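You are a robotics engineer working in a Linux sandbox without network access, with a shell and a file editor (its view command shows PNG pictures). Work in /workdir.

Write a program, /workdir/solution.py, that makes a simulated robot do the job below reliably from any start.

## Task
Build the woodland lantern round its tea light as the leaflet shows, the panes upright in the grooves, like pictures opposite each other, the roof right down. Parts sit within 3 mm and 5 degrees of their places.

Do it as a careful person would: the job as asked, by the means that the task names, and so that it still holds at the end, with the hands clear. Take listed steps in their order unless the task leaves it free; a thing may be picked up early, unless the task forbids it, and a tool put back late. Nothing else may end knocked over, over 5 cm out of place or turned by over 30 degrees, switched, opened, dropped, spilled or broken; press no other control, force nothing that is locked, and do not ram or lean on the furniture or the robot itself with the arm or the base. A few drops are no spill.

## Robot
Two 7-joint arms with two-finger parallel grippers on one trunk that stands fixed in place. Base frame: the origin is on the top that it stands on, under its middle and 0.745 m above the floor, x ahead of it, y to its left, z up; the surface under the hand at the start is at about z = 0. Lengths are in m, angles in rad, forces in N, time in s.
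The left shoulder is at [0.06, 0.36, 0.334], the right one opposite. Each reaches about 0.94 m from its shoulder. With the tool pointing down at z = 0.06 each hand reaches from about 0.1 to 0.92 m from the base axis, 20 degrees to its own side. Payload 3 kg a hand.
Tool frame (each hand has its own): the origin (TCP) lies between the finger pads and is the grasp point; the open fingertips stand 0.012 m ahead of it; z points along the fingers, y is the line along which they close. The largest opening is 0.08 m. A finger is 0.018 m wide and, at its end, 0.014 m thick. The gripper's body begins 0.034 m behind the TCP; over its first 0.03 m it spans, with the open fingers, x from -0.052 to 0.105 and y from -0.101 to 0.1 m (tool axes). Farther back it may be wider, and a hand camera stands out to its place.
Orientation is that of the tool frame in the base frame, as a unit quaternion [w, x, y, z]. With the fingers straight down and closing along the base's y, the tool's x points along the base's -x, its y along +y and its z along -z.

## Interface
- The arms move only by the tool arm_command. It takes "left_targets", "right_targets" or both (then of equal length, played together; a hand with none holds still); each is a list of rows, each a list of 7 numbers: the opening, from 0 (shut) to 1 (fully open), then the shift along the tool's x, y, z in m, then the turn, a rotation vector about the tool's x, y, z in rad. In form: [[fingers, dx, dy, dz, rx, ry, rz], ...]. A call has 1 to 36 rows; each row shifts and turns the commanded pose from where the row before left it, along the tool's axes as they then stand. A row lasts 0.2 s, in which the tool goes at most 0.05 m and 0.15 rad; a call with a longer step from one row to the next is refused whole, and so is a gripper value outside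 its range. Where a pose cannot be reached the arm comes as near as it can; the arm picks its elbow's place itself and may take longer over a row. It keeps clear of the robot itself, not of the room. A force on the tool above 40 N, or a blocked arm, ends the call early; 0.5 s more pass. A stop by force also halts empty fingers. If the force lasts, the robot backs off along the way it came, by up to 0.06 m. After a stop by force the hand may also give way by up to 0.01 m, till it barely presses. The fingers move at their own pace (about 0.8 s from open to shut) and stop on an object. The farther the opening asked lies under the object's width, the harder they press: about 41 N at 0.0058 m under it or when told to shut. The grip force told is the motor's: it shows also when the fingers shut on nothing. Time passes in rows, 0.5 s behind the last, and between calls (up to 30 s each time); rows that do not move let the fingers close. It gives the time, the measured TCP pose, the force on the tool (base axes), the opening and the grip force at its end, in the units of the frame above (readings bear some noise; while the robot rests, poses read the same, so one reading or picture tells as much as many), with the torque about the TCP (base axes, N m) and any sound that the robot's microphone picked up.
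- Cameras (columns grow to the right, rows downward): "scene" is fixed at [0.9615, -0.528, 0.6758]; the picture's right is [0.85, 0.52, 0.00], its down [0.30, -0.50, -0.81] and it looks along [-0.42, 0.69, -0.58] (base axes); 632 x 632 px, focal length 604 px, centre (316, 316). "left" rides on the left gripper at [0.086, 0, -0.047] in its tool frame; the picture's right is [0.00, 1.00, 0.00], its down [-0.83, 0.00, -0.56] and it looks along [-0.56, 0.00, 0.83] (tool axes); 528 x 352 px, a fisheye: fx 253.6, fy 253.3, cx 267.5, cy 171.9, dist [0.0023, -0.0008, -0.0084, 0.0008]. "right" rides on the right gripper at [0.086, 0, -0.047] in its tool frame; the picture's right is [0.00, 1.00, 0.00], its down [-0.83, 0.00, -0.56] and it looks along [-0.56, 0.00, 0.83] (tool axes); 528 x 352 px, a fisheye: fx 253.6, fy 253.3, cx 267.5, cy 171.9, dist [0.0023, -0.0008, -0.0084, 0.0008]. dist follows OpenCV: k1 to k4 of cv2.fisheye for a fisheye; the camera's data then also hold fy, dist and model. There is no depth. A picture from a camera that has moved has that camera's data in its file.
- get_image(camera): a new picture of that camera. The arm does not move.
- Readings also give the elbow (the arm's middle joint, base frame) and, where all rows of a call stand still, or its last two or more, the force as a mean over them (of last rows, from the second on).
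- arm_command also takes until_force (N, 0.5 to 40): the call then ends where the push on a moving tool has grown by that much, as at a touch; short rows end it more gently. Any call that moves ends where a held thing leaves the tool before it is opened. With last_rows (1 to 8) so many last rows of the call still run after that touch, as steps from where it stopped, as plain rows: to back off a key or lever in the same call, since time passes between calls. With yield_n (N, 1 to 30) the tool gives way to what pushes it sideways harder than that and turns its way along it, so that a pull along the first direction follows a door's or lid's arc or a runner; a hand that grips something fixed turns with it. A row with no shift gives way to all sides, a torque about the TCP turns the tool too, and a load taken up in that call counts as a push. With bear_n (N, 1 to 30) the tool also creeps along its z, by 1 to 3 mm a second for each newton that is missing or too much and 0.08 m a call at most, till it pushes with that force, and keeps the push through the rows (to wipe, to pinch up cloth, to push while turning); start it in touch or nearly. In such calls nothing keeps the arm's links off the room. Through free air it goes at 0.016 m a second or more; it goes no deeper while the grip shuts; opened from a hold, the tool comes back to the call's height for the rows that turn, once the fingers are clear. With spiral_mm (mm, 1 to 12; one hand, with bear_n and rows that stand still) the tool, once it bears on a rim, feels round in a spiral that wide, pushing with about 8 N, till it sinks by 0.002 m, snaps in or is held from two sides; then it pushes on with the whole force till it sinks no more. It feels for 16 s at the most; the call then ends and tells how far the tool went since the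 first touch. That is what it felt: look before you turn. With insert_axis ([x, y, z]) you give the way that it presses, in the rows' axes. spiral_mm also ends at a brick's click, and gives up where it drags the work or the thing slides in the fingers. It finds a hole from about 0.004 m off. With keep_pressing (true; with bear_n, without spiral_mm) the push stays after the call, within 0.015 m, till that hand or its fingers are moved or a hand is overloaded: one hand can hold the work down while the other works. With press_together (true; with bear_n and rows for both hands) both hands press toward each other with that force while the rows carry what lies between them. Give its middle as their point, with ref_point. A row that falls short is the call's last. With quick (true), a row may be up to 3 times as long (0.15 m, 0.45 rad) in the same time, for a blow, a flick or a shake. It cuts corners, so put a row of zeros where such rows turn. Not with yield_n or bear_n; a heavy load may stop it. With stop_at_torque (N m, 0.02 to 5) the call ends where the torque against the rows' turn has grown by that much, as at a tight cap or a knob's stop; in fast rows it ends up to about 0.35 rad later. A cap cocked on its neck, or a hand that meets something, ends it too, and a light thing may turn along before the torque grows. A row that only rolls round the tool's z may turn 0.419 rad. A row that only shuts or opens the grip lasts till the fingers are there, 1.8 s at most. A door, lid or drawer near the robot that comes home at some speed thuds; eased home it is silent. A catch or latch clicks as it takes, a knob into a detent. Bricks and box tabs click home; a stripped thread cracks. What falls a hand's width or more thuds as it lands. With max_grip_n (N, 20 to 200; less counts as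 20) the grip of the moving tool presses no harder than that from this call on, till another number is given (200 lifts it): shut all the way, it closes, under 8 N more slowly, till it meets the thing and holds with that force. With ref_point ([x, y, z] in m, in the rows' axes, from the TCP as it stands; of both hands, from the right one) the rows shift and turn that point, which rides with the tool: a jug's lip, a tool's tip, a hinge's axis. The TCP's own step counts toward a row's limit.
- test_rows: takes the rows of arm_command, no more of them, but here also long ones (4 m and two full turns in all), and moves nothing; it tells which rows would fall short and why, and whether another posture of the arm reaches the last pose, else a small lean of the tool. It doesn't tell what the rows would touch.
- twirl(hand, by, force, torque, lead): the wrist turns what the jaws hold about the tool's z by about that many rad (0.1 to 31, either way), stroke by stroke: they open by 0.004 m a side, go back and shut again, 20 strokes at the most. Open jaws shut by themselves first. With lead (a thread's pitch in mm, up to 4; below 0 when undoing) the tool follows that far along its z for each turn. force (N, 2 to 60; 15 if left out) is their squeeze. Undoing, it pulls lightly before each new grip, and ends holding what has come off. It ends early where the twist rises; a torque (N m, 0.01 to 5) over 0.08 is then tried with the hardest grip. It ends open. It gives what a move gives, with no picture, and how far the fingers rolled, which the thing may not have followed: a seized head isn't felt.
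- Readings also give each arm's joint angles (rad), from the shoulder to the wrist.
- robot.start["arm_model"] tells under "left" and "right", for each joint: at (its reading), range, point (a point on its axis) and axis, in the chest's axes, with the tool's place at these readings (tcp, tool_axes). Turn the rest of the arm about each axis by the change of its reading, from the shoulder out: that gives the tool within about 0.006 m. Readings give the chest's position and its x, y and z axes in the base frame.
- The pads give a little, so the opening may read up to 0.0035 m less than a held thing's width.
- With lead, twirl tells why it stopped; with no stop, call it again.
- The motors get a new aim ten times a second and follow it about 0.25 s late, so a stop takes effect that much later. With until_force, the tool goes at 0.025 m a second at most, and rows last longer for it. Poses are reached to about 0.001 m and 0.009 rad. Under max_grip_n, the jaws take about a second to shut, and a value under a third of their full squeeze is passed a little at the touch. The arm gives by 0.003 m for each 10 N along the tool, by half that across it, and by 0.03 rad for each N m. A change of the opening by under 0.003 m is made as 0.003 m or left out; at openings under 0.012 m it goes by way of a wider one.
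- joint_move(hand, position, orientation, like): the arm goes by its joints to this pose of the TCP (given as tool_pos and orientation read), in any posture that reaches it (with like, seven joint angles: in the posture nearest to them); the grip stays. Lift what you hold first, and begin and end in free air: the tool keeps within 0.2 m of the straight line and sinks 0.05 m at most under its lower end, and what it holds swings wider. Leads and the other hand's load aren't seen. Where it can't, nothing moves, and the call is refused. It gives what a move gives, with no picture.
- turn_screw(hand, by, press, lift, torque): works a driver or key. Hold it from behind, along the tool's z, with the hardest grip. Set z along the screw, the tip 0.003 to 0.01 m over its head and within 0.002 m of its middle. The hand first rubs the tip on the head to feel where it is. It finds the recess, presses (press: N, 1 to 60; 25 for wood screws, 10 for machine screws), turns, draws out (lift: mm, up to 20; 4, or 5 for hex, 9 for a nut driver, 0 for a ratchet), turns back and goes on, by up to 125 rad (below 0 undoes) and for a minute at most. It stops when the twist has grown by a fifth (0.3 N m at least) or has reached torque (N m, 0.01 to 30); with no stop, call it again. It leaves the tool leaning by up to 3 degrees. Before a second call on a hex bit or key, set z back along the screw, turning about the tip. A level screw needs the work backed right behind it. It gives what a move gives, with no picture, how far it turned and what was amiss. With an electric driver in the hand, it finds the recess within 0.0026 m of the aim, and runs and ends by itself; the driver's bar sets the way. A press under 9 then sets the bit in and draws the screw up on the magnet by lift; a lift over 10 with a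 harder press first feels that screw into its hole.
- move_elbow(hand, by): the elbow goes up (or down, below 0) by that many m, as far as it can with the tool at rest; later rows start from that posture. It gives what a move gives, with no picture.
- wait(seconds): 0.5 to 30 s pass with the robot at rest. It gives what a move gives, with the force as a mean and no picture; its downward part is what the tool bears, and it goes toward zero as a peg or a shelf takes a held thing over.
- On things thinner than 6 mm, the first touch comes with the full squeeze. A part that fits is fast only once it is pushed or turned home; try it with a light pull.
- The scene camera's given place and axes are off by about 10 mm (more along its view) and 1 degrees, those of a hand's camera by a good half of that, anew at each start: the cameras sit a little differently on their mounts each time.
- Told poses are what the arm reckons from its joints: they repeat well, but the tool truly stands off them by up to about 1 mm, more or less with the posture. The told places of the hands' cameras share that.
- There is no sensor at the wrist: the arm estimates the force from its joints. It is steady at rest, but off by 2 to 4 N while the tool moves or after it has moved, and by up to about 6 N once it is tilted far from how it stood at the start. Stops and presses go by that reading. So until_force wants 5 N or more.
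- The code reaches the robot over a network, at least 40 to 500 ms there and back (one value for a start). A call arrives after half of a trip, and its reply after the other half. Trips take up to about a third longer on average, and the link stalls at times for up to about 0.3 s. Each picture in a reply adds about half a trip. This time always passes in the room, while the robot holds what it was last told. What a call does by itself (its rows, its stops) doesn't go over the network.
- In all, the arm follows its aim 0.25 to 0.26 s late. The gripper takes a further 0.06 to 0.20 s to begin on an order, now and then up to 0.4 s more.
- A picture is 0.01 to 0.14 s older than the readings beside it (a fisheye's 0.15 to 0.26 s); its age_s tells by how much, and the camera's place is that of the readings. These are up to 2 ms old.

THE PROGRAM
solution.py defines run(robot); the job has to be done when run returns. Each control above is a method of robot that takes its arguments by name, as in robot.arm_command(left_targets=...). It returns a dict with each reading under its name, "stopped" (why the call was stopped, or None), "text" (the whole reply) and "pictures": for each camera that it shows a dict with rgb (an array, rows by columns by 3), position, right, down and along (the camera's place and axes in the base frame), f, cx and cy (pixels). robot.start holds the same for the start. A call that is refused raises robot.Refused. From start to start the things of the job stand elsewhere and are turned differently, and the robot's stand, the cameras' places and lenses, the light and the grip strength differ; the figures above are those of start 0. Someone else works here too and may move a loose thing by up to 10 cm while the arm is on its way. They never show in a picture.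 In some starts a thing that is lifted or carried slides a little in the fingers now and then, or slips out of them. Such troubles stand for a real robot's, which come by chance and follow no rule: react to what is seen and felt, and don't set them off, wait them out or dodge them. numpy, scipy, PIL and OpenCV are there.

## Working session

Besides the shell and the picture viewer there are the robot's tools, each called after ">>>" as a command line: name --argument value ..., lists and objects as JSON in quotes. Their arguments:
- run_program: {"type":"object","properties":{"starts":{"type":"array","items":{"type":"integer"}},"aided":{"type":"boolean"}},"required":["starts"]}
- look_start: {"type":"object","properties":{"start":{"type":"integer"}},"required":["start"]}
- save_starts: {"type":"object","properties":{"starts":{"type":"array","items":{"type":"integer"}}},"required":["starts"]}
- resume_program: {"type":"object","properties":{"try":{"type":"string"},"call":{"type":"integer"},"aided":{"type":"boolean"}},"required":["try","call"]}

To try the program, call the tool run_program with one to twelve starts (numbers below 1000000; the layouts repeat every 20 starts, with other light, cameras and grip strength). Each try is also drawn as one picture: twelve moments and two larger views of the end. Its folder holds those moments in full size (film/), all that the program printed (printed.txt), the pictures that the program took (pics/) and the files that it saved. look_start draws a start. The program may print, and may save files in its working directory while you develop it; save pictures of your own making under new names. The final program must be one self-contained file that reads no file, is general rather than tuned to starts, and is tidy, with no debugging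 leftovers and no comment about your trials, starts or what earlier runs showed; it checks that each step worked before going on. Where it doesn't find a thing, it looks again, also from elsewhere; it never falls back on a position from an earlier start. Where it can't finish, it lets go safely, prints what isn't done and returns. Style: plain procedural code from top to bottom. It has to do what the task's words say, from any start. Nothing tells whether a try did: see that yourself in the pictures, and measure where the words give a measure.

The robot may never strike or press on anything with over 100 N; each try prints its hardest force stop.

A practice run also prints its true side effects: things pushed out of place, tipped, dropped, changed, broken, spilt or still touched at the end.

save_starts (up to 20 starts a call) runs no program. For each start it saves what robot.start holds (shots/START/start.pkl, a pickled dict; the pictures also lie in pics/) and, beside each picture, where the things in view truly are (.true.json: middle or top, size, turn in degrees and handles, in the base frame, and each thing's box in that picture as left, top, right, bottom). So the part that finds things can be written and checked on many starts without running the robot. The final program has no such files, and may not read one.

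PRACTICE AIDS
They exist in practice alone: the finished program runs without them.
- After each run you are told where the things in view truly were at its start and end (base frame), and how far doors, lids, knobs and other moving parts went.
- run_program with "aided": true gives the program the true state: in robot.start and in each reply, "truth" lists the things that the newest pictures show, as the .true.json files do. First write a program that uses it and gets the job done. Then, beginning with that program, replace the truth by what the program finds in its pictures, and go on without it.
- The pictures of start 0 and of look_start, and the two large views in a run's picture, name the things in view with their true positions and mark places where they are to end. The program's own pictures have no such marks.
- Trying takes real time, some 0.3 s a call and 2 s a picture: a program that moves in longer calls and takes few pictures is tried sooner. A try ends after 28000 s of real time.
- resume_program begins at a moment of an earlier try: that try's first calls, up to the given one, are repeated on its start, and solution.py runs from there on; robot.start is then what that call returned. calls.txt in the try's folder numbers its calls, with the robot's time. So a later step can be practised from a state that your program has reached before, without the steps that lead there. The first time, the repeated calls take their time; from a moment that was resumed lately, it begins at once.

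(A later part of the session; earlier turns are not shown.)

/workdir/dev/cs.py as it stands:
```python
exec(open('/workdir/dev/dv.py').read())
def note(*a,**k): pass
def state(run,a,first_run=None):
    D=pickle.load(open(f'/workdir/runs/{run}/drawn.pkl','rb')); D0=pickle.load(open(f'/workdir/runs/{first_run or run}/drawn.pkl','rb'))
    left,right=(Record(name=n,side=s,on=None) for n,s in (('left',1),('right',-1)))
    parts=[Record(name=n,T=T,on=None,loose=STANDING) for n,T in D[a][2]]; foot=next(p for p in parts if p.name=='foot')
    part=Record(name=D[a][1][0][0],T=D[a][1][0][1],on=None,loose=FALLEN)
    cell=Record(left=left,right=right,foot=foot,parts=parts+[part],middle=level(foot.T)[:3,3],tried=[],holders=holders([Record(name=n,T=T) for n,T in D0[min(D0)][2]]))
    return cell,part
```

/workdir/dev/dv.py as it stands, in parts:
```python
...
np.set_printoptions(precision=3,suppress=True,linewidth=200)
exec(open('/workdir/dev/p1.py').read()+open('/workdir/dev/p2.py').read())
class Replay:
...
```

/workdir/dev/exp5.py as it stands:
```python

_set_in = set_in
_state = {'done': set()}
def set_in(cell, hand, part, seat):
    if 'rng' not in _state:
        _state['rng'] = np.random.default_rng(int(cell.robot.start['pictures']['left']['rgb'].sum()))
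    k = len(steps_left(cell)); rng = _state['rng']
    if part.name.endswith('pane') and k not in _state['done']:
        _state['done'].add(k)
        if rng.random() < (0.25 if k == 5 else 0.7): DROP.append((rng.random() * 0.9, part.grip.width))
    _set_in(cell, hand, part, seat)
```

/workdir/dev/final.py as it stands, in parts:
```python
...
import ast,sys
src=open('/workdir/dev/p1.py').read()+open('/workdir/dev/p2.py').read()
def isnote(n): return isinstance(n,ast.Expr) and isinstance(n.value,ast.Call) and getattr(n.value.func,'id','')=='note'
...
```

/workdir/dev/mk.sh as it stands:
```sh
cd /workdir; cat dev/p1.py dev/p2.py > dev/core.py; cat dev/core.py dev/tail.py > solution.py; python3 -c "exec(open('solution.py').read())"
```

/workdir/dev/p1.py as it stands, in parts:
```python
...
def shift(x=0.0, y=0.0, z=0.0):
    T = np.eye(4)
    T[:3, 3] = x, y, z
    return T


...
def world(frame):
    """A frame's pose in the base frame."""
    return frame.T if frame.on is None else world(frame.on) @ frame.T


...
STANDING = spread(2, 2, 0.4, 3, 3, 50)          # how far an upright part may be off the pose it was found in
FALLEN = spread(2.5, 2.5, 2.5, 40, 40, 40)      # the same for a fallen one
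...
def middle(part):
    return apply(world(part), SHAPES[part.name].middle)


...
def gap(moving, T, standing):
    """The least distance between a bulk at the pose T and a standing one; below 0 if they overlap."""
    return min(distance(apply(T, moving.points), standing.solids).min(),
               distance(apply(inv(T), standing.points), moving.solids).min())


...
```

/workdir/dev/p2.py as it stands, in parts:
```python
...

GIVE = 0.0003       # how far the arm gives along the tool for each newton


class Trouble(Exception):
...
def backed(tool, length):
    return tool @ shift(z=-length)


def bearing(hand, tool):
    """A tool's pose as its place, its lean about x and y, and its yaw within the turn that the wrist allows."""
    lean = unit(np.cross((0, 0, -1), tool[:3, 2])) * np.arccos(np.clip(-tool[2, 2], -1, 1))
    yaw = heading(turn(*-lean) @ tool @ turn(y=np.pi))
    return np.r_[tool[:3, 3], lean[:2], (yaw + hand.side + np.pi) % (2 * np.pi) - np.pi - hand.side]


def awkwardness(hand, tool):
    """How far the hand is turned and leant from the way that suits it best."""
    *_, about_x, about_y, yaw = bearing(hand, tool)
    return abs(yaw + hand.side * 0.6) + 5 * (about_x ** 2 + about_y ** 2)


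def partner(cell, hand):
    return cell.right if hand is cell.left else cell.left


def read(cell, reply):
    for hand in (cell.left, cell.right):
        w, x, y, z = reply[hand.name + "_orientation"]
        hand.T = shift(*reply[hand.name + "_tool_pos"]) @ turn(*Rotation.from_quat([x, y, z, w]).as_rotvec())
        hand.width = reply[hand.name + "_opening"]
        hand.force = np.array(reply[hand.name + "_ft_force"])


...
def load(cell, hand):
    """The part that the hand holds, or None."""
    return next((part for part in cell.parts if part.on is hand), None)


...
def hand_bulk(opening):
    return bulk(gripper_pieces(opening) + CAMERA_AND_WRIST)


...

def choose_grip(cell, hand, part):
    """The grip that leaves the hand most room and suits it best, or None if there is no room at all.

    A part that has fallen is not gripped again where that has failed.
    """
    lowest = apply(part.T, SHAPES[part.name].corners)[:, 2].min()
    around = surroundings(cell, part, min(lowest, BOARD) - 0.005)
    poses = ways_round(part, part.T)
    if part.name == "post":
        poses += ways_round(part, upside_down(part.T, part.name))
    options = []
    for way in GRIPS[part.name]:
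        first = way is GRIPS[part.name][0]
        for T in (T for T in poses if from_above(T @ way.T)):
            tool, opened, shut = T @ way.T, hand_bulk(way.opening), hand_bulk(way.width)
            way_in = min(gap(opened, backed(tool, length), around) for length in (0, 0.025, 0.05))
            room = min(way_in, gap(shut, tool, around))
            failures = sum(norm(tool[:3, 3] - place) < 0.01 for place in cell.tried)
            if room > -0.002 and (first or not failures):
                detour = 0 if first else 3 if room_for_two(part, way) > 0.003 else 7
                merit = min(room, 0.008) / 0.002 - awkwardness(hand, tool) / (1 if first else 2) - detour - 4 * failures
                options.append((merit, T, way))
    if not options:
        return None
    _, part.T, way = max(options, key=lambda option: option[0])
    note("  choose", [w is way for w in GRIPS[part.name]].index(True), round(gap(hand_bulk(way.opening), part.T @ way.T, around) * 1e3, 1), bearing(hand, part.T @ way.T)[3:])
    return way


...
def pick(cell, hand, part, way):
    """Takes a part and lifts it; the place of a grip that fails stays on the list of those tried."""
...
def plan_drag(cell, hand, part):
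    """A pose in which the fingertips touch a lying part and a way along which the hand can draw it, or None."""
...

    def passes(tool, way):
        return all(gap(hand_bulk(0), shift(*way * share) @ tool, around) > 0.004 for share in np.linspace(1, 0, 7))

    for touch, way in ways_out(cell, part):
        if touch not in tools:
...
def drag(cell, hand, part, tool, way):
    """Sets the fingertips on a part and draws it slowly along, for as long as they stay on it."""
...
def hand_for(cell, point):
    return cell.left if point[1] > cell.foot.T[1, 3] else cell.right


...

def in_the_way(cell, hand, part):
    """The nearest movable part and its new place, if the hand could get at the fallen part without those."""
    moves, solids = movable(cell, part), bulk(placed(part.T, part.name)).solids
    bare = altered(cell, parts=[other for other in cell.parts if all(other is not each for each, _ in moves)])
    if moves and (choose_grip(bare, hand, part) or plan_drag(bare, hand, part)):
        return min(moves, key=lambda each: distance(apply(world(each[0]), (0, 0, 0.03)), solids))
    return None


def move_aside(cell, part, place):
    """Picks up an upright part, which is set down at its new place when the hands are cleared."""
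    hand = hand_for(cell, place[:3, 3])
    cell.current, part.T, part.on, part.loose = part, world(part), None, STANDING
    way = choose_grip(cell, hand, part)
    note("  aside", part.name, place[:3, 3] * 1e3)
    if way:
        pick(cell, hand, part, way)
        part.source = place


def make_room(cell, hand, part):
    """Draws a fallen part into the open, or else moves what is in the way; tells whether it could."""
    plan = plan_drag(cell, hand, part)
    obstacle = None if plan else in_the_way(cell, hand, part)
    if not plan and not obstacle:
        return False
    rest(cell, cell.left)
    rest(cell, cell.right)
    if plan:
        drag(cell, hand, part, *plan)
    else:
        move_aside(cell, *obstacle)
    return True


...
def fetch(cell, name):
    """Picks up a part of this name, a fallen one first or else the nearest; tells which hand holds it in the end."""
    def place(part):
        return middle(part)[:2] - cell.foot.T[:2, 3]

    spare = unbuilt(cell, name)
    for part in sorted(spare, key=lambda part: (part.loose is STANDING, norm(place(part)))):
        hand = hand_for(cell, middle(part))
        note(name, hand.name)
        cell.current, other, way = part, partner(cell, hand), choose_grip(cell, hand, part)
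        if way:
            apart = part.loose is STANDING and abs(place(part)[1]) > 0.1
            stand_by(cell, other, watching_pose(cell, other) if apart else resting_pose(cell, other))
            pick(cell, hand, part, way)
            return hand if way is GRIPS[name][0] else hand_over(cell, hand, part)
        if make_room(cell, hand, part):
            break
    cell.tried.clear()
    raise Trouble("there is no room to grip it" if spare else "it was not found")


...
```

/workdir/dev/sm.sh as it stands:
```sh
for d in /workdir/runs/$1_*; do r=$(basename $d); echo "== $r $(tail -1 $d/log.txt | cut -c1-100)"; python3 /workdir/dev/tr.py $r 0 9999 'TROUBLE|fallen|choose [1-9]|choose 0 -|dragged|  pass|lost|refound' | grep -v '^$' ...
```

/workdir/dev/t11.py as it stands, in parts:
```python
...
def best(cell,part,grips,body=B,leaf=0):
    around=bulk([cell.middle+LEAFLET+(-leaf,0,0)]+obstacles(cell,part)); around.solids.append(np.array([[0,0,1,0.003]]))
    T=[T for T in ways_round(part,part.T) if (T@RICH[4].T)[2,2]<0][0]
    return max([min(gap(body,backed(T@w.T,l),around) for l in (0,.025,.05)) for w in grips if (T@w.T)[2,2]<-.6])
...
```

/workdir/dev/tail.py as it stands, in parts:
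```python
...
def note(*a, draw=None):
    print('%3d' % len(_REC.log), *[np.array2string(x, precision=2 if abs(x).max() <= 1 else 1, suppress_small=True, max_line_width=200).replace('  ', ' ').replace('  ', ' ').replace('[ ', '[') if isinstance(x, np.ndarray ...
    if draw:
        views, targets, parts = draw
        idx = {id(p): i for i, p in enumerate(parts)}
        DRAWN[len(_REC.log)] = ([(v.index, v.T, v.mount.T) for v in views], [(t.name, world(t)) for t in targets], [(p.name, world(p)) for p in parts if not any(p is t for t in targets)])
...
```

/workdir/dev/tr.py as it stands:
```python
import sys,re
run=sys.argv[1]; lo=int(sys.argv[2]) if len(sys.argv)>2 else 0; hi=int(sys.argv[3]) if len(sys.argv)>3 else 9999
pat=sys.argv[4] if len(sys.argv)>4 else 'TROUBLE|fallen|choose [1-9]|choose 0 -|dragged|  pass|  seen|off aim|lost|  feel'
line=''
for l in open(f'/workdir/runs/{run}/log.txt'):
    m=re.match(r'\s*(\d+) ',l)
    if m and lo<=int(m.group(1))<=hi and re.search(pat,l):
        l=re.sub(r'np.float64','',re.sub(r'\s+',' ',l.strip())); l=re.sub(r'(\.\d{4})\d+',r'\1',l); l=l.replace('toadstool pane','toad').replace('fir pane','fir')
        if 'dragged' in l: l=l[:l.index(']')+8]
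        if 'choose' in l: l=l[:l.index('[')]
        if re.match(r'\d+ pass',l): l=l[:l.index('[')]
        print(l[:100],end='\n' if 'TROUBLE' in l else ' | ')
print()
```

```bash
cd /workdir; sh dev/sm.sh 041 2500
```

```text
== 041_start140 854   rest right [0.6 -0.3 -0.2 0.2 0.3 -2. ] [0.4 -0.2 -0.1 2.3 0.1 1.2 0.3] None
180 !inj 210 fir 0.89 [367 -89 11] tilt 105|210 choose 66 4 |229 !it slipped from the fingers 259 fir 0.81 [372 -90 13] tilt 105|259 choose 66 4 |278 pass 0.0147 |331 !inj 365 !noroom 395 toad 0.68 [509 -113 49] tilt 0|395 !noroom 425 !noroom 455 !noroom 485 fir 0.56 [449 48 71] tilt 2|485 !noroom 515 !noroom 545 !noroom 575 !noroom 605 !noroom 635 !noroom 665 !noroom 695 !noroom 725 !noroom 755 fir 0.79 [523 -104 50] tilt 1|755 !noroom 785 !noroom 815 !noroom 845 !noroom 

== 041_start143 The lantern is built.
233 !inj 263 toad 0.94 [414 -115 20] tilt 90|263 choose 50 10 |282 pass 0.0033 |338 !inj 368 toad 0.99 [416 -131 16] tilt 89|368 choose 30 -1 |379 !the fingers met something on their way 409 toad 0.99 [416. -131 15] tilt 89|418 dragged [184 -76 -5] 0 8 No|419 dragged [184 -76 -5] 1 8 No|420 dragged [184 -76 -5] 2 8 No|421 dragged [184 -76 -5] 3 8 No|422 dragged [184 -76 -5] 4 8 No|423 dragged [184 -76 -5] 5 8 No|424 dragged [184 -76 -5] 6 8 No|425 dragged [184 -76 -5] 7 8 No|425 !noroom 455 toad 0.83 [587 -193. 10] tilt 90|455 choose 30 5 |472 pass 0.0097 |524 !SLIP 554 roof 0.84 [448 260 43] tilt 6|570 !SLIP 600 roof 0.88 [447 232 43] tilt 5| 

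== 041_start144 796   rest right [-0.1 0.1 -0.5 2.2 -1.7 -1.8] [0.1 -0.2 0.1 2.3 0.1 1.2 0.1] None
185 !inj 215 fir 0.88 [386 -29 11. ] tilt 90|247 !noroom 277 fir 0 [386 -29 10] tilt 91|277 !noroom 307 fir 0 [386 -29 10] tilt 90|307 !noroom 337 fir 0.89 [386 -30 11] tilt 89|337 !noroom 367 fir 0.87 [386 -29 11] tilt 90|367 !noroom 397 fir 0.89 [386 -29 10] tilt 90|397 !noroom 427 fir 0.91 [386 -29 10] tilt 90|427 !noroom 457 fir 0.87 [386 -29 11] tilt 90|457 !noroom 487 fir 0.87 [386 -29 11] tilt 90|487 !noroom 517 fir 0.86 [386 -29 10] tilt 90|517 !noroom 547 fir 0 [386 -29 11. ] tilt 91|547 !noroom 577 fir 0.88 [386 -29 11] tilt 90|577 !noroom 607 fir 0.89 [386 -29 10] tilt 90|607 !noroom 637 fir 0.87 [386 -29 10] tilt 90|637 !noroom 667 fir 0.92 [386 -29 10] tilt 90|667 !noroom 697 fir 0.87 [386 -29 11] tilt 90|697 !noroom 727 fir 0.89 [386 -29 10] tilt 90|727 !noroom 757 fir 0.87 [386 -29 11] tilt 90|757 !noroom 787 fir 0 [386 -29 10] tilt 90|787 !noroom 

== 041_start146 The lantern is built.
174 !inj 204 fir 0.92 [490 -42 44] tilt 91|204 choose 11 8 |218 pass 0.0039 |296 !inj 326 toad 0.95 [503 -54 16] tilt 83|326 choose 30 6 |345 pass 0.0097 |398 !inj 428 toad 0.92 [522 -0 21. ] tilt 85|437 dragged [-0. -60. -5] 0 2 No|438 dragged [-0. -60. -5] 1 2 No|438 !noroom 468 toad 0.97 [511 -18 10] tilt 90|468 choose 30 5 |486 pass 0.0099 |495 !it is not where it was seen 527 toad 0.86 [677 -212 9] tilt 89|527 choose 60 6 |546 pass 0.0055 |555 !it is not where it was seen 587 toad 0.93 [676 -212 10] tilt 90|587 choose 30 5 |605 pass 0.0102 |614 !it is not where it was seen 646 toad 0.95 [676 -213 11] tilt 90|646 choose 60 6 |666 pass 0.0056 |675 !it is not where it was seen 707 toad 0.81 [676 -213. 10] tilt 90|707 choose 60 5 |726 pass 0.0057 |735 !it is not where it was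 seen 767 toad 0.85 [678 -213 8] tilt 89|767 choose 60 6 |786 pass 0.0063 |795 !it is not where it was seen 827 toad 0.96 [676 -211 11. ] tilt 90|827 choose 60 5 |846 pass 0.0053 |855 !it is not where it was seen 887 toad 0.97 [677 -212 10] tilt 90|887 choose 60 5 |906 pass 0.0060 |915 !it is not where it was seen 947 toad 0.82 [676 -212 11] tilt 90|947 choose 30 6 |966 pass 0.0098 | 

== 041_start147 The lantern is built.
186 !inj 216 fir 0.84 [437 -93 45] tilt 90|216 choose 19 15 |230 pass 0.0231 |283 !inj 313 fir 0.89 [566 -144 10] tilt 91|313 choose 71 5 |331 !SETDOWN 363 fir 0.92 [616 -251 10] tilt 90|363 choose 30 5 |381 pass 0.0100 |434 !inj 464 toad 0.76 [513 -119 51] tilt 6|505 !inj 

== 041_start150 The lantern is built.
98 !SLIP 128 post 0.67 [411 92 59] tilt 2|260 !inj 290 fir 0.91 [599 -196 10] tilt 90|290 choose 61 5 |308 !SETDOWN 340 fir 0.93 [619 -401 10] tilt 90|340 choose 30 5 |360 pass 0.0102 |413 !inj 443 toad 0.92 [498 -157 49] tilt 14|451 !SLIP 481 toad 0.97 [392. -302 19] tilt 93|481 choose 55 3 |500 !SETDOWN 532 toad 0.98 [590 -325 10] tilt 91|532 choose 27 -1 |551 pass 0.0089 |596 choose 30 5 |615 pass 0.0093 |619 !SLIP 649 toad 0.98 [601 -77 10] tilt 90|658 dragged [60. 0. 0] 0 2 No|659 dragged [60. 0. 0] 1 2 No|659 !noroom 689 toad 0 [615 -75 10] tilt 90|698 dragged [42 42 -0. ] 0 2 No|699 dragged [42 42 -0. ] 1 2 No|699 !noroom 729 toad 0.94 [630 -62 11. ] tilt 90|729 choose 27 3 |730 !the arm fell short 760 toad 0.93 [630 -63. 10] tilt 91|760 choose 48 -1 |761 !stopped in row 19 (left hand): the arm was blocked (upper arm on something outside); the 791 toad 0.93 [630 -62 10] tilt 90|791 choose 57 -1 |792 !the arm fell short 822 toad 0.92 [630 -62 11] tilt 90|831 dragged [30. 0. -0] 0 1 No|831 !noroom 861 toad 0.89 [642. -63 10] tilt 90|861 choose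 30 5 |880 pass 0.0100 |883 !SLIP 913 toad 0 [644 -77 10] tilt 90|913 choose 30 5 |914 !stopped in row 20 (left hand): the arm was blocked (upper arm on something outside); the 944 toad 0.91 [644 -77 10] tilt 90|944 choose 40 5 |945 !stopped in row 20 (left hand): the arm was blocked (upper arm on something outside); the 975 toad 0.87 [645 -77 10] tilt 90|975 choose 60 5 |985 !the fingers met something on their way 1015 toad 0 [645 -77 10] tilt 90|1015 choose 79 2 |1034 !SETDOWN 1066 toad 0.97 [617 -1 10] tilt 91|1066 choose 30 6 |1083 pass 0.0104 |1110 !inj 1140 fir 0.27 [529 -99 71. ] tilt 1|1140 toad 0.85 [534 -103 117] tilt 90|1140 choose 30 19 |1159 pass 0.0103 | 

== 041_start157 The lantern is built.
211 !inj 241 fir 0.75 [452 -2. 53] tilt 105|241 toad 0.73 [456 -65 50] tilt 7|241 choose 18 18 |255 pass 0.0329 |317 !SLIP 347 toad 0.99 [528 -11. 9] tilt 90|347 choose 27 1 |364 pass 0.0093 |418 !inj 448 toad 0.93 [327 -161. 14] tilt 104|448 choose 46 8 |467 pass 0.0204 |519 !SLIP 

== 041_start158 The lantern is built.
210 !inj 240 fir 0.68 [463. -238 51] tilt 6|281 !inj 311 toad 0.95 [484 -137. 17] tilt 90|311 choose 50 1 |326 !the grip missed it 356 toad 0.88 [484 -137 18] tilt 90|356 choose 60 1 |370 !the grip missed it 400 toad 0.88 [484 -137 18] tilt 90|400 choose 90 1 |414 !the grip missed it 444 toad 0.86 [484 -137 18] tilt 90|444 choose 70 1 |458 !the grip missed it 488 toad 0.97 [484 -136 17] tilt 90|488 choose 41 1 |504 !the grip missed it 534 toad 0.94 [484 -137 18] tilt 91|543 dragged [106 -106 -7] 0 6 No|544 dragged [106 -106 -7] 1 6 No|545 dragged [106 -106 -7] 2 6 No|546 dragged [106 -106 -7] 3 6 No|547 dragged [106 -106 -7] 4 6 No|548 dragged [106 -106 -7] 5 6 No|548 !noroom 578 toad 0.84 [584 -233 11. ] tilt 90|578 choose 60 6 |596 pass 0.0060 |674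 !it slipped from the fingers 
```

```bash
cd /workdir; cp dev/p2.py dev/p2_v5.py; cp dev/p1.py dev/p1_v5.py; python3 - <<'E'
s=open('dev/p2.py').read()
def rep(a,b):
    global s
    assert s.count(a)==1,(s.count(a),a)
    s=s.replace(a,b)
rep('''def awkwardness(hand, tool):
    """How far the hand is turned and leant from the way that suits it best."""
    *_, about_x, about_y, yaw = bearing(hand, tool)
    return abs(yaw + hand.side * 0.6) + 5 * (about_x ** 2 + about_y ** 2)
''','''def stretch(hand, tool):
    """How far the wrist has to be from its shoulder."""
    return norm(backed(tool, 0.21)[:3, 3] - (0.06, hand.side * 0.36, 0.334))


def awkwardness(hand, tool):
    """How far the hand is turned, leant and stretched from the way that suits it best."""
    *_, about_x, about_y, yaw = bearing(hand, tool)
    return abs(yaw + hand.side * 0.6) + 5 * (about_x ** 2 + about_y ** 2) + 50 * max(0, stretch(hand, tool) - 0.72)
''')
rep('''def choose_grip(cell, hand, part):
    """The grip that leaves the hand most room and suits it best, or None if there is no room at all.

    A part that has fallen is not gripped again where that has failed.
    """
''','''def hands_for(cell, part):
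    """The hand on the part's side of the foot, and then the other if the part has fallen about between them."""
    aside = middle(part)[1] - cell.foot.T[1, 3]
    hands = [cell.left, cell.right] if aside > 0 else [cell.right, cell.left]
    return hands if part.loose is FALLEN and abs(aside) < 0.08 else hands[:1]


def choose_grip(cell, hands, part):
    """The hand and grip that have most room and suit each other best, or None if there is no room at all.

    A part that has fallen is not gripped again where that has failed.
    """
''')
rep('''                merit = min(room, 0.008) / 0.002 - awkwardness(hand, tool) / (1 if first else 2) - detour - 4 * failures
                options.append((merit, T, way))
    if not options:
        return None
    _, part.T, way = max(options, key=lambda option: option[0])
''','''                merit = min(room, 0.008) / 0.002 - detour - 4 * failures
                options += [(merit - awkwardness(hand, tool) / (1 if first else 2), T, hand, way)
                            for hand in hands if first or stretch(hand, tool) < 0.79]
    if not options:
        return None
    _, part.T, hand, way = max(options, key=lambda option: option[0])
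''')
rep('''bearing(hand, part.T @ way.T)[3:])
    return way
''','''hand.name, bearing(hand, part.T @ way.T)[3:], round(stretch(hand, part.T @ way.T), 2))
    return hand, way
''')
open('dev/p2.py','w').write(s)
E
grep -n "hand_for\|choose_grip" dev/p2.py dev/tail.py dev/exp*.py
```

```text
dev/p2.py:441:def choose_grip(cell, hands, part):
dev/p2.py:671:def hand_for(cell, point):
dev/p2.py:691:    if moves and (choose_grip(bare, hand, part) or plan_drag(bare, hand, part)):
dev/p2.py:698:    hand = hand_for(cell, place[:3, 3])
dev/p2.py:700:    way = choose_grip(cell, hand, part)
dev/p2.py:883:        hand = hand_for(cell, middle(part))
dev/p2.py:885:        cell.current, other, way = part, partner(cell, hand), choose_grip(cell, hand, part)
dev/exp4.py:6:    pick(cell, hand, part, choose_grip(cell, hand, part))
dev/exp6.py:22:                    p.source = min((T @ GRIPS[name][0].T for T in ways_round(q, q.T)), key=lambda T: awkwardness(hand_for(cell, T[:3, 3]), T))
dev/exp7.py:22:        p.source = min((T @ GRIPS[name][0].T for T in ways_round(p, p.T)), key=lambda T: awkwardness(hand_for(cell, T[:3, 3]), T))
```

```bash
cd /workdir; python3 - <<'E'
s=open('dev/p2.py').read()
def rep(a,b):
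    global s
    assert s.count(a)==1,(s.count(a),a)
    s=s.replace(a,b)
rep('''def hand_for(cell, point):
    return cell.left if point[1] > cell.foot.T[1, 3] else cell.right


''','')
rep('''def hands_for(cell, part):
    """The hand on the part's side of the foot, and then the other if the part has fallen about between them."""
    aside = middle(part)[1] - cell.foot.T[1, 3]
    hands = [cell.left, cell.right] if aside > 0 else [cell.right, cell.left]
    return hands if part.loose is FALLEN and abs(aside) < 0.08 else hands[:1]
''','''def hand_for(cell, point):
    return cell.left if point[1] > cell.foot.T[1, 3] else cell.right


def hands_for(cell, part):
    """The hand on the part's side of the foot; both, the nearer first, if it has fallen about in line with the foot."""
    point = middle(part)
    if part.loose is FALLEN and abs(point[1] - cell.foot.T[1, 3]) < 0.08:
        return [cell.left, cell.right] if point[1] > 0 else [cell.right, cell.left]
    return [hand_for(cell, point)]
''')
rep('''    def passes(tool, way):
        return all(gap(hand_bulk(0), shift(*way * share) @ tool, around) > 0.004 for share in np.linspace(1, 0, 7))
''','''    def passes(tool, way):
        poses = [shift(*way * share) @ tool for share in np.linspace(1, 0, 7)]
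        return all(stretch(hand, T) < REACH and gap(hand_bulk(0), T, around) > 0.004 for T in poses)
''')
rep("if first or stretch(hand, tool) < 0.79]","if first or stretch(hand, tool) < REACH]")
rep('''GIVE = 0.0003       # how far the arm gives along the tool for each newton
''','''GIVE = 0.0003       # how far the arm gives along the tool for each newton
REACH = 0.79        # how far the wrist can get from its shoulder with the elbow still high
''')
rep('''def in_the_way(cell, hand, part):
    """The nearest movable part and its new place, if the hand could get at the fallen part without those."""''',
'''def in_the_way(cell, hands, part):
    """The nearest movable part and its new place, if a hand could get at the fallen part without those."""''')
rep("(choose_grip(bare, hand, part) or plan_drag(bare, hand, part))","(choose_grip(bare, hands, part) or plan_drag(bare, hands[0], part))")
rep('''    hand = hand_for(cell, place[:3, 3])
    cell.current, part.T, part.on, part.loose = part, world(part), None, STANDING
    way = choose_grip(cell, hand, part)
    note("  aside", part.name, place[:3, 3] * 1e3)
    if way:
        pick(cell, hand, part, way)
''','''    cell.current, part.T, part.on, part.loose = part, world(part), None, STANDING
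    hand, way = choose_grip(cell, [hand_for(cell, place[:3, 3])], part) or (None, None)
    note("  aside", part.name, place[:3, 3] * 1e3)
    if way:
        pick(cell, hand, part, way)
''')
rep('''def make_room(cell, hand, part):
    """Draws a fallen part into the open, or else moves what is in the way; tells whether it could."""
    plan = plan_drag(cell, hand, part)
    obstacle = None if plan else in_the_way(cell, hand, part)
''','''def make_room(cell, hands, part):
    """Draws a fallen part into the open, or else moves what is in the way; tells whether it could."""
    plan = plan_drag(cell, hands[0], part)
    obstacle = None if plan else in_the_way(cell, hands, part)
''')
rep("        drag(cell, hand, part, *plan)","        drag(cell, hands[0], part, *plan)")
rep('''        hand = hand_for(cell, middle(part))
        note(name, hand.name)
        cell.current, other, way = part, partner(cell, hand), choose_grip(cell, hand, part)
        if way:
            apart = part.loose is STANDING and abs(place(part)[1]) > 0.1
''','''        cell.current, hands = part, hands_for(cell, part)
        note(name, hands[0].name)
        choice = choose_grip(cell, hands, part)
        if choice:
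            hand, way = choice
            other, apart = partner(cell, hand), part.loose is STANDING and abs(place(part)[1]) > 0.1
''')
rep("        if make_room(cell, hand, part):","        if make_room(cell, hands, part):")
open('dev/p2.py','w').write(s)
E
python3 - <<'E'
s=open('/workdir/dev/p2.py').read()
a='''    hand, way = choose_grip(cell, [hand_for(cell, place[:3, 3])], part) or (None, None)
    note("  aside", part.name, place[:3, 3] * 1e3)
    if way:
        pick(cell, hand, part, way)
'''
b='''    choice = choose_grip(cell, [hand_for(cell, place[:3, 3])], part)
    note("  aside", part.name, place[:3, 3] * 1e3)
    if choice:
        hand, way = choice
        pick(cell, hand, part, way)
'''
assert a in s
open('/workdir/dev/p2.py','w').write(s.replace(a,b))
E
cat dev/dv.py; cat dev/tail.py; sed -n 1,40p dev/tr.py
```

```text
import sys,pickle,cv2,numpy as np,time,glob
np.set_printoptions(precision=3,suppress=True,linewidth=200)
exec(open('/workdir/dev/p1.py').read()+open('/workdir/dev/p2.py').read())
class Replay:
    class Refused(Exception): pass
    def __init__(s,run): s.log=pickle.load(open(f'/workdir/runs/{run}/log.pkl','rb')); s.start=s.log[0][2]; s.i=0
    def __getattr__(s,k):
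        def f(**kw):
            s.i+=1
            if s.i>=len(s.log) or s.log[s.i][0]!=k: raise EOFError(f'diverged at {s.i}')
            return s.log[s.i][2]
        return f
def newcell(robot):
    left, right = (Record(name=name, side=side, on=None, opening=0.08, gain=np.ones(3), mount=Record(T=MOUNT, on=None)) for name, side in (("left", 1), ("right", -1)))
    cell = Record(robot=robot, left=left, right=right, foot=None, parts=[]); read(cell,robot.start); return cell
def allviews(run):
    R=Replay(run); cell=newcell(R); out=[]
    for i,(k,kw,r) in enumerate(R.log[1:],1):
        if k=='get_image' and kw['camera']!='scene':
            R.i=i-1; v=look(cell,getattr(cell,kw['camera'])); v.h=kw['camera']; v.i=i; v.truth=r.get('truth'); out.append(v)
        elif 'clock' in r: read(cell,r)
    return cell,out
def overlay(v,targets,parts,Z=3,reach=2,pad=12,size=None):
    im=cv2.resize(np.clip(v.image,0,255).astype(np.uint8),None,fx=Z,fy=Z,interpolation=cv2.INTER_CUBIC); U=[]
    for t in targets:
        P,m,g,c=edge_misses(v,t,parts,reach)
        if not len(P): continue
        uv=pixels(v,apply(inv(camera(v)),P)); U.append(uv)
        for a,mm,cc in zip(uv,m,c):
            cv2.circle(im,tuple(np.round((a+.5)*Z-.5).astype(int)),max(1,Z//3),(0,0,255) if cc<.1 else (0,255,0) if abs(mm)<.6 else (255,255,0) if abs(mm)<1.2 else (255,0,255),-1)
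    if size:
        U=np.concatenate(U) if U else np.array([[0,0],[528,352]]); lo,hi=U.min(0)-pad,U.max(0)+pad; c=(lo+hi)/2; s=min(size[0]/(hi-lo)[0],size[1]/(hi-lo)[1])/Z
        M=np.array([[s,0,size[0]/2-s*Z*c[0]],[0,s,size[1]/2-s*Z*c[1]]]); im=cv2.warpAffine(im,M,size,flags=cv2.INTER_AREA if s<1 else cv2.INTER_LINEAR)
    return im
def sheet(ims,cols=3,out='/workdir/pics/a.png'):
    ims=[np.clip(i,0,255).astype(np.uint8) for i in ims]
    while len(ims)%cols: ims.append(ims[0]*0)
    cv2.imwrite(out,np.vstack([np.hstack(ims[k:k+cols]) for k in range(0,len(ims),cols)])[...,::-1])
def mkpart(name,x,y,z=BOARD,yaw=0): return Record(name=name,T=shift(x,y,z)@turn(z=yaw),on=None)
class Rerun:
    def __init__(s,run): s.D=pickle.load(open(f'/workdir/runs/{run}/drawn.pkl','rb')); s.R=Replay(run)
    def cellat(s,i):
        cell=newcell(s.R); read(cell,[r for k,kw,r in s.R.log[:i] if 'clock' in r][-1]); return cell
    def viewat(s,i):
        cell=s.cellat(i); s.R.i=i-1; hand=getattr(cell,s.R.log[i][1]['camera'])
        v=look(cell,hand); v.truth=s.R.log[i][2].get('truth'); v.index=i; return v
    def get(s,a):
        views,targets,others=s.D[a]; V=[]
        for i,t,m in views:
            v=s.viewat(i); v.T=t; v.mount=Record(T=m,on=None); V.append(v)
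        return V,[Record(name=n,T=t,on=None) for n,t in targets],[Record(name=n,T=t,on=None) for n,t in others]
def crop(v,p,half,size=450):
    uv=pixels(v,apply(inv(camera(v)),[p]))[0]; z=size/(2*half*253/norm(camera(v)[:3,3]-p))
    return cv2.warpAffine(v.image,np.array([[z,0,size/2-z*uv[0]],[0,z,size/2-z*uv[1]]]),(size,size),flags=cv2.INTER_CUBIC)
def final(s):
    X=Rerun(s); a=max(X.D); V,T,O=X.get(a); tr={}
    for v in V:
        for t in v.truth: tr[(t['name'],tuple(np.round(t['centre'],2)))]=t
    return X,V,O,list(tr.values())
def closest(V,p,n=1):
    p=np.array(p); ok=[v for v in V if in_picture(v,pixels(v,apply(inv(camera(v)),[p])))[0] and not any(hidden(apply(inv(T),[p]),apply(inv(T),camera(v)[:3,3]),s,.01)[0] for T,S,_ in v.hands for s in S)]
    return sorted(ok,key=lambda v:norm(camera(v)[:3,3]-p))[:n]
def firstviews(X,V):
    """the earliest views from the same poses"""
    out=[]
    for v in V:
        cam=X.R.log[v.index][1]['camera']; best=None
        for i,(k,kw,r) in enumerate(X.R.log[:70]):
            if k=='get_image' and kw['camera']==cam:
                d=norm(offset(getattr(X.cellat(i),cam).T,v.told))
                if best is None or d<best[0]: best=(d,i)
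        w=X.viewat(best[1]); w.mount=v.mount; w.d=best[0]; out.append(w)
    return out


# ---- development wrapper
import pickle as _pickle, sys as _sys, traceback as _tb, time as _time
_run = run
DRAWN = {}; DROP = []
def note(*a, draw=None):
    print('%3d' % len(_REC.log), *[np.array2string(x, precision=2 if abs(x).max() <= 1 else 1, suppress_small=True, max_line_width=200).replace('  ', ' ').replace('  ', ' ').replace('[ ', '[') if isinstance(x, np.ndarray) else x for x in a], flush=True)
    if draw:
        views, targets, parts = draw
        idx = {id(p): i for i, p in enumerate(parts)}
        DRAWN[len(_REC.log)] = ([(v.index, v.T, v.mount.T) for v in views], [(t.name, world(t)) for t in targets], [(p.name, world(p)) for p in parts if not any(p is t for t in targets)])
_look = look
def look(cell, hand):
    v = _look(cell, hand); v.index = len(_REC.log) - 1; return v
_lower = lower
def lower(cell, hand, depth, force):
    stopped = _lower(cell, hand, depth, force); note("  lower", round(depth * 1e3, 1), bool(stopped), hand.force, hand.T[:3, 3] * 1e3); return stopped
class _Rec:
    def __init__(s, r): s.r = r; s.log = [('start', {}, r.start)]; s.start = r.start; s.Refused = r.Refused
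    def __getattr__(s, k):
        def f(**kw):
            if k == 'arm_command' and DROP:
                frac, width = DROP.pop(); key = [a for a in kw if a.endswith('_targets')][0]; rows = [list(r) for r in kw[key]]
                n = int(frac * len(rows)); rows = rows[:n + 3]
                for r in rows[n:]: r[0] = min(1, (width + 0.008) / 0.08)
                s.r.arm_command(**{key: rows + [[rows[-1][0]] + [0] * 6] * 2})
                out = dict(s.r.arm_command(**{key: [[0] * 7]})); out['stopped'] = 'injected drop'
                s.log.append((k, kw, out)); note('NOTE injected drop', n, len(kw[key])); return out
            out = getattr(s.r, k)(**kw); s.log.append((k, kw, out)); return out
        return f
def run(robot):
    rec = _Rec(robot); old = _sys.stdout; _sys.stdout = open('log.txt', 'w'); globals()['_REC'] = rec; t = _time.process_time()
    try: _run(rec)
    except Exception: _tb.print_exc(file=_sys.stdout)
    finally:
        _pickle.dump(DRAWN, open('drawn.pkl', 'wb')); _pickle.dump(rec.log, open('log.pkl', 'wb')); _sys.stdout.close(); _sys.stdout = old
        print(''.join(open('log.txt').readlines()[-2:])[-300:], 'calls', len(rec.log), 'cpu', round(_time.process_time() - t))
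import sys,re
run=sys.argv[1]; lo=int(sys.argv[2]) if len(sys.argv)>2 else 0; hi=int(sys.argv[3]) if len(sys.argv)>3 else 9999
pat=sys.argv[4] if len(sys.argv)>4 else 'TROUBLE|fallen|choose [1-9]|choose 0 -|dragged|  pass|  seen|off aim|lost|  feel'
line=''
for l in open(f'/workdir/runs/{run}/log.txt'):
    m=re.match(r'\s*(\d+) ',l)
    if m and lo<=int(m.group(1))<=hi and re.search(pat,l):
        l=re.sub(r'np.float64','',re.sub(r'\s+',' ',l.strip())); l=re.sub(r'(\.\d{4})\d+',r'\1',l); l=l.replace('toadstool pane','toad').replace('fir pane','fir')
        if 'dragged' in l: l=l[:l.index(']')+8]
        if 'choose' in l: l=l[:l.index('[')]
        if re.match(r'\d+ pass',l): l=l[:l.index('[')]
        print(l[:100],end='\n' if 'TROUBLE' in l else ' | ')
print()
```

```bash
cd /workdir; cat > dev/t17.py <<'E'
exec(open('/workdir/dev/cs.py').read())
def note(*a,**k): print(*a)
for a in (649,689,729,913):
    cell,part=state('041_start150',a)
    t=time.time(); hands=hands_for(cell,part); c=choose_grip(cell,hands,part)
    print(a,[h.name for h in hands],c and c[0].name, cell.foot.T[:3,3], round(time.time()-t,1))
    if not c:
        p=plan_drag(cell,hands[0],part); print(p and (p[1],stretch(hands[0],p[0])))
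# stretch in earlier tries
import collections
for run in sorted(glob.glob('/workdir/runs/041_*')):
    L=pickle.load(open(run+'/log.pkl','rb')); m=0; zs=[]
    left,right=(Record(name=n,side=s) for n,s in (('left',1),('right',-1))); cell=Record(left=left,right=right)
    for k,kw,r in L:
        if 'clock' in r:
            read(cell,r)
            for h in (left,right): zs.append((stretch(h,h.T),r[h.name+'_elbow'][2]))
    zs=np.array(zs); print(run[-8:],zs[:,0].max().round(3),zs[:,1].min().round(3), [zs[(zs[:,0]>a)&(zs[:,0]<=a+.02),1].min(initial=9).round(2) for a in (.7,.72,.74,.76,.78,.8)])
E
python3 dev/t17.py
```

```text
649 ['right', 'left'] None [ 0.489 -0.1    0.01 ] 0.5
(array([0.06, 0.  , 0.  ]), np.float64(0.6187815849006016))
689 ['right', 'left'] None [ 0.49 -0.1   0.01] 0.4
(array([ 0.042,  0.042, -0.   ]), np.float64(0.7292398426760299))
  choose 28 3.6 right [0.238 0.064 1.833] 0.64
729 ['right', 'left'] right [ 0.489 -0.1    0.011] 0.5
  choose 30 5.8 right [-0.003 -0.002  1.929] 0.66
913 ['right', 'left'] right [ 0.489 -0.101  0.01 ] 0.5
start140 0.647 0.503 [np.float64(9.0), np.float64(9.0), np.float64(9.0), np.float64(9.0), np.float64(9.0), np.float64(9.0)]
start143 0.605 0.549 [np.float64(9.0), np.float64(9.0), np.float64(9.0), np.float64(9.0), np.float64(9.0), np.float64(9.0)]
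start144 0.644 0.506 [np.float64(9.0), np.float64(9.0), np.float64(9.0), np.float64(9.0), np.float64(9.0), np.float64(9.0)]
start146 0.709 0.498 [np.float64(0.5), np.float64(9.0), np.float64(9.0), np.float64(9.0), np.float64(9.0), np.float64(9.0)]
start147 0.646 0.522 [np.float64(9.0), np.float64(9.0), np.float64(9.0), np.float64(9.0), np.float64(9.0), np.float64(9.0)]
start150 0.801 0.333 [np.float64(0.45), np.float64(0.35), np.float64(0.37), np.float64(0.38), np.float64(0.33), np.float64(0.34)]
start157 0.681 0.534 [np.float64(9.0), np.float64(9.0), np.float64(9.0), np.float64(9.0), np.float64(9.0), np.float64(9.0)]
start158 0.601 0.477 [np.float64(9.0), np.float64(9.0), np.float64(9.0), np.float64(9.0), np.float64(9.0), np.float64(9.0)]
```

```bash
cd /workdir; python3 - <<'E'
s=open('dev/p2.py').read()
s=s.replace("REACH = 0.79 ","REACH = 0.76 ").replace("stretch(hand, tool) - 0.72)","stretch(hand, tool) - 0.68)")
open('dev/p2.py','w').write(s)
E
sh dev/mk.sh && cat dev/exp5.py >> solution.py && python3 -c "exec(open('solution.py').read())"
```

```text
(no output)
```

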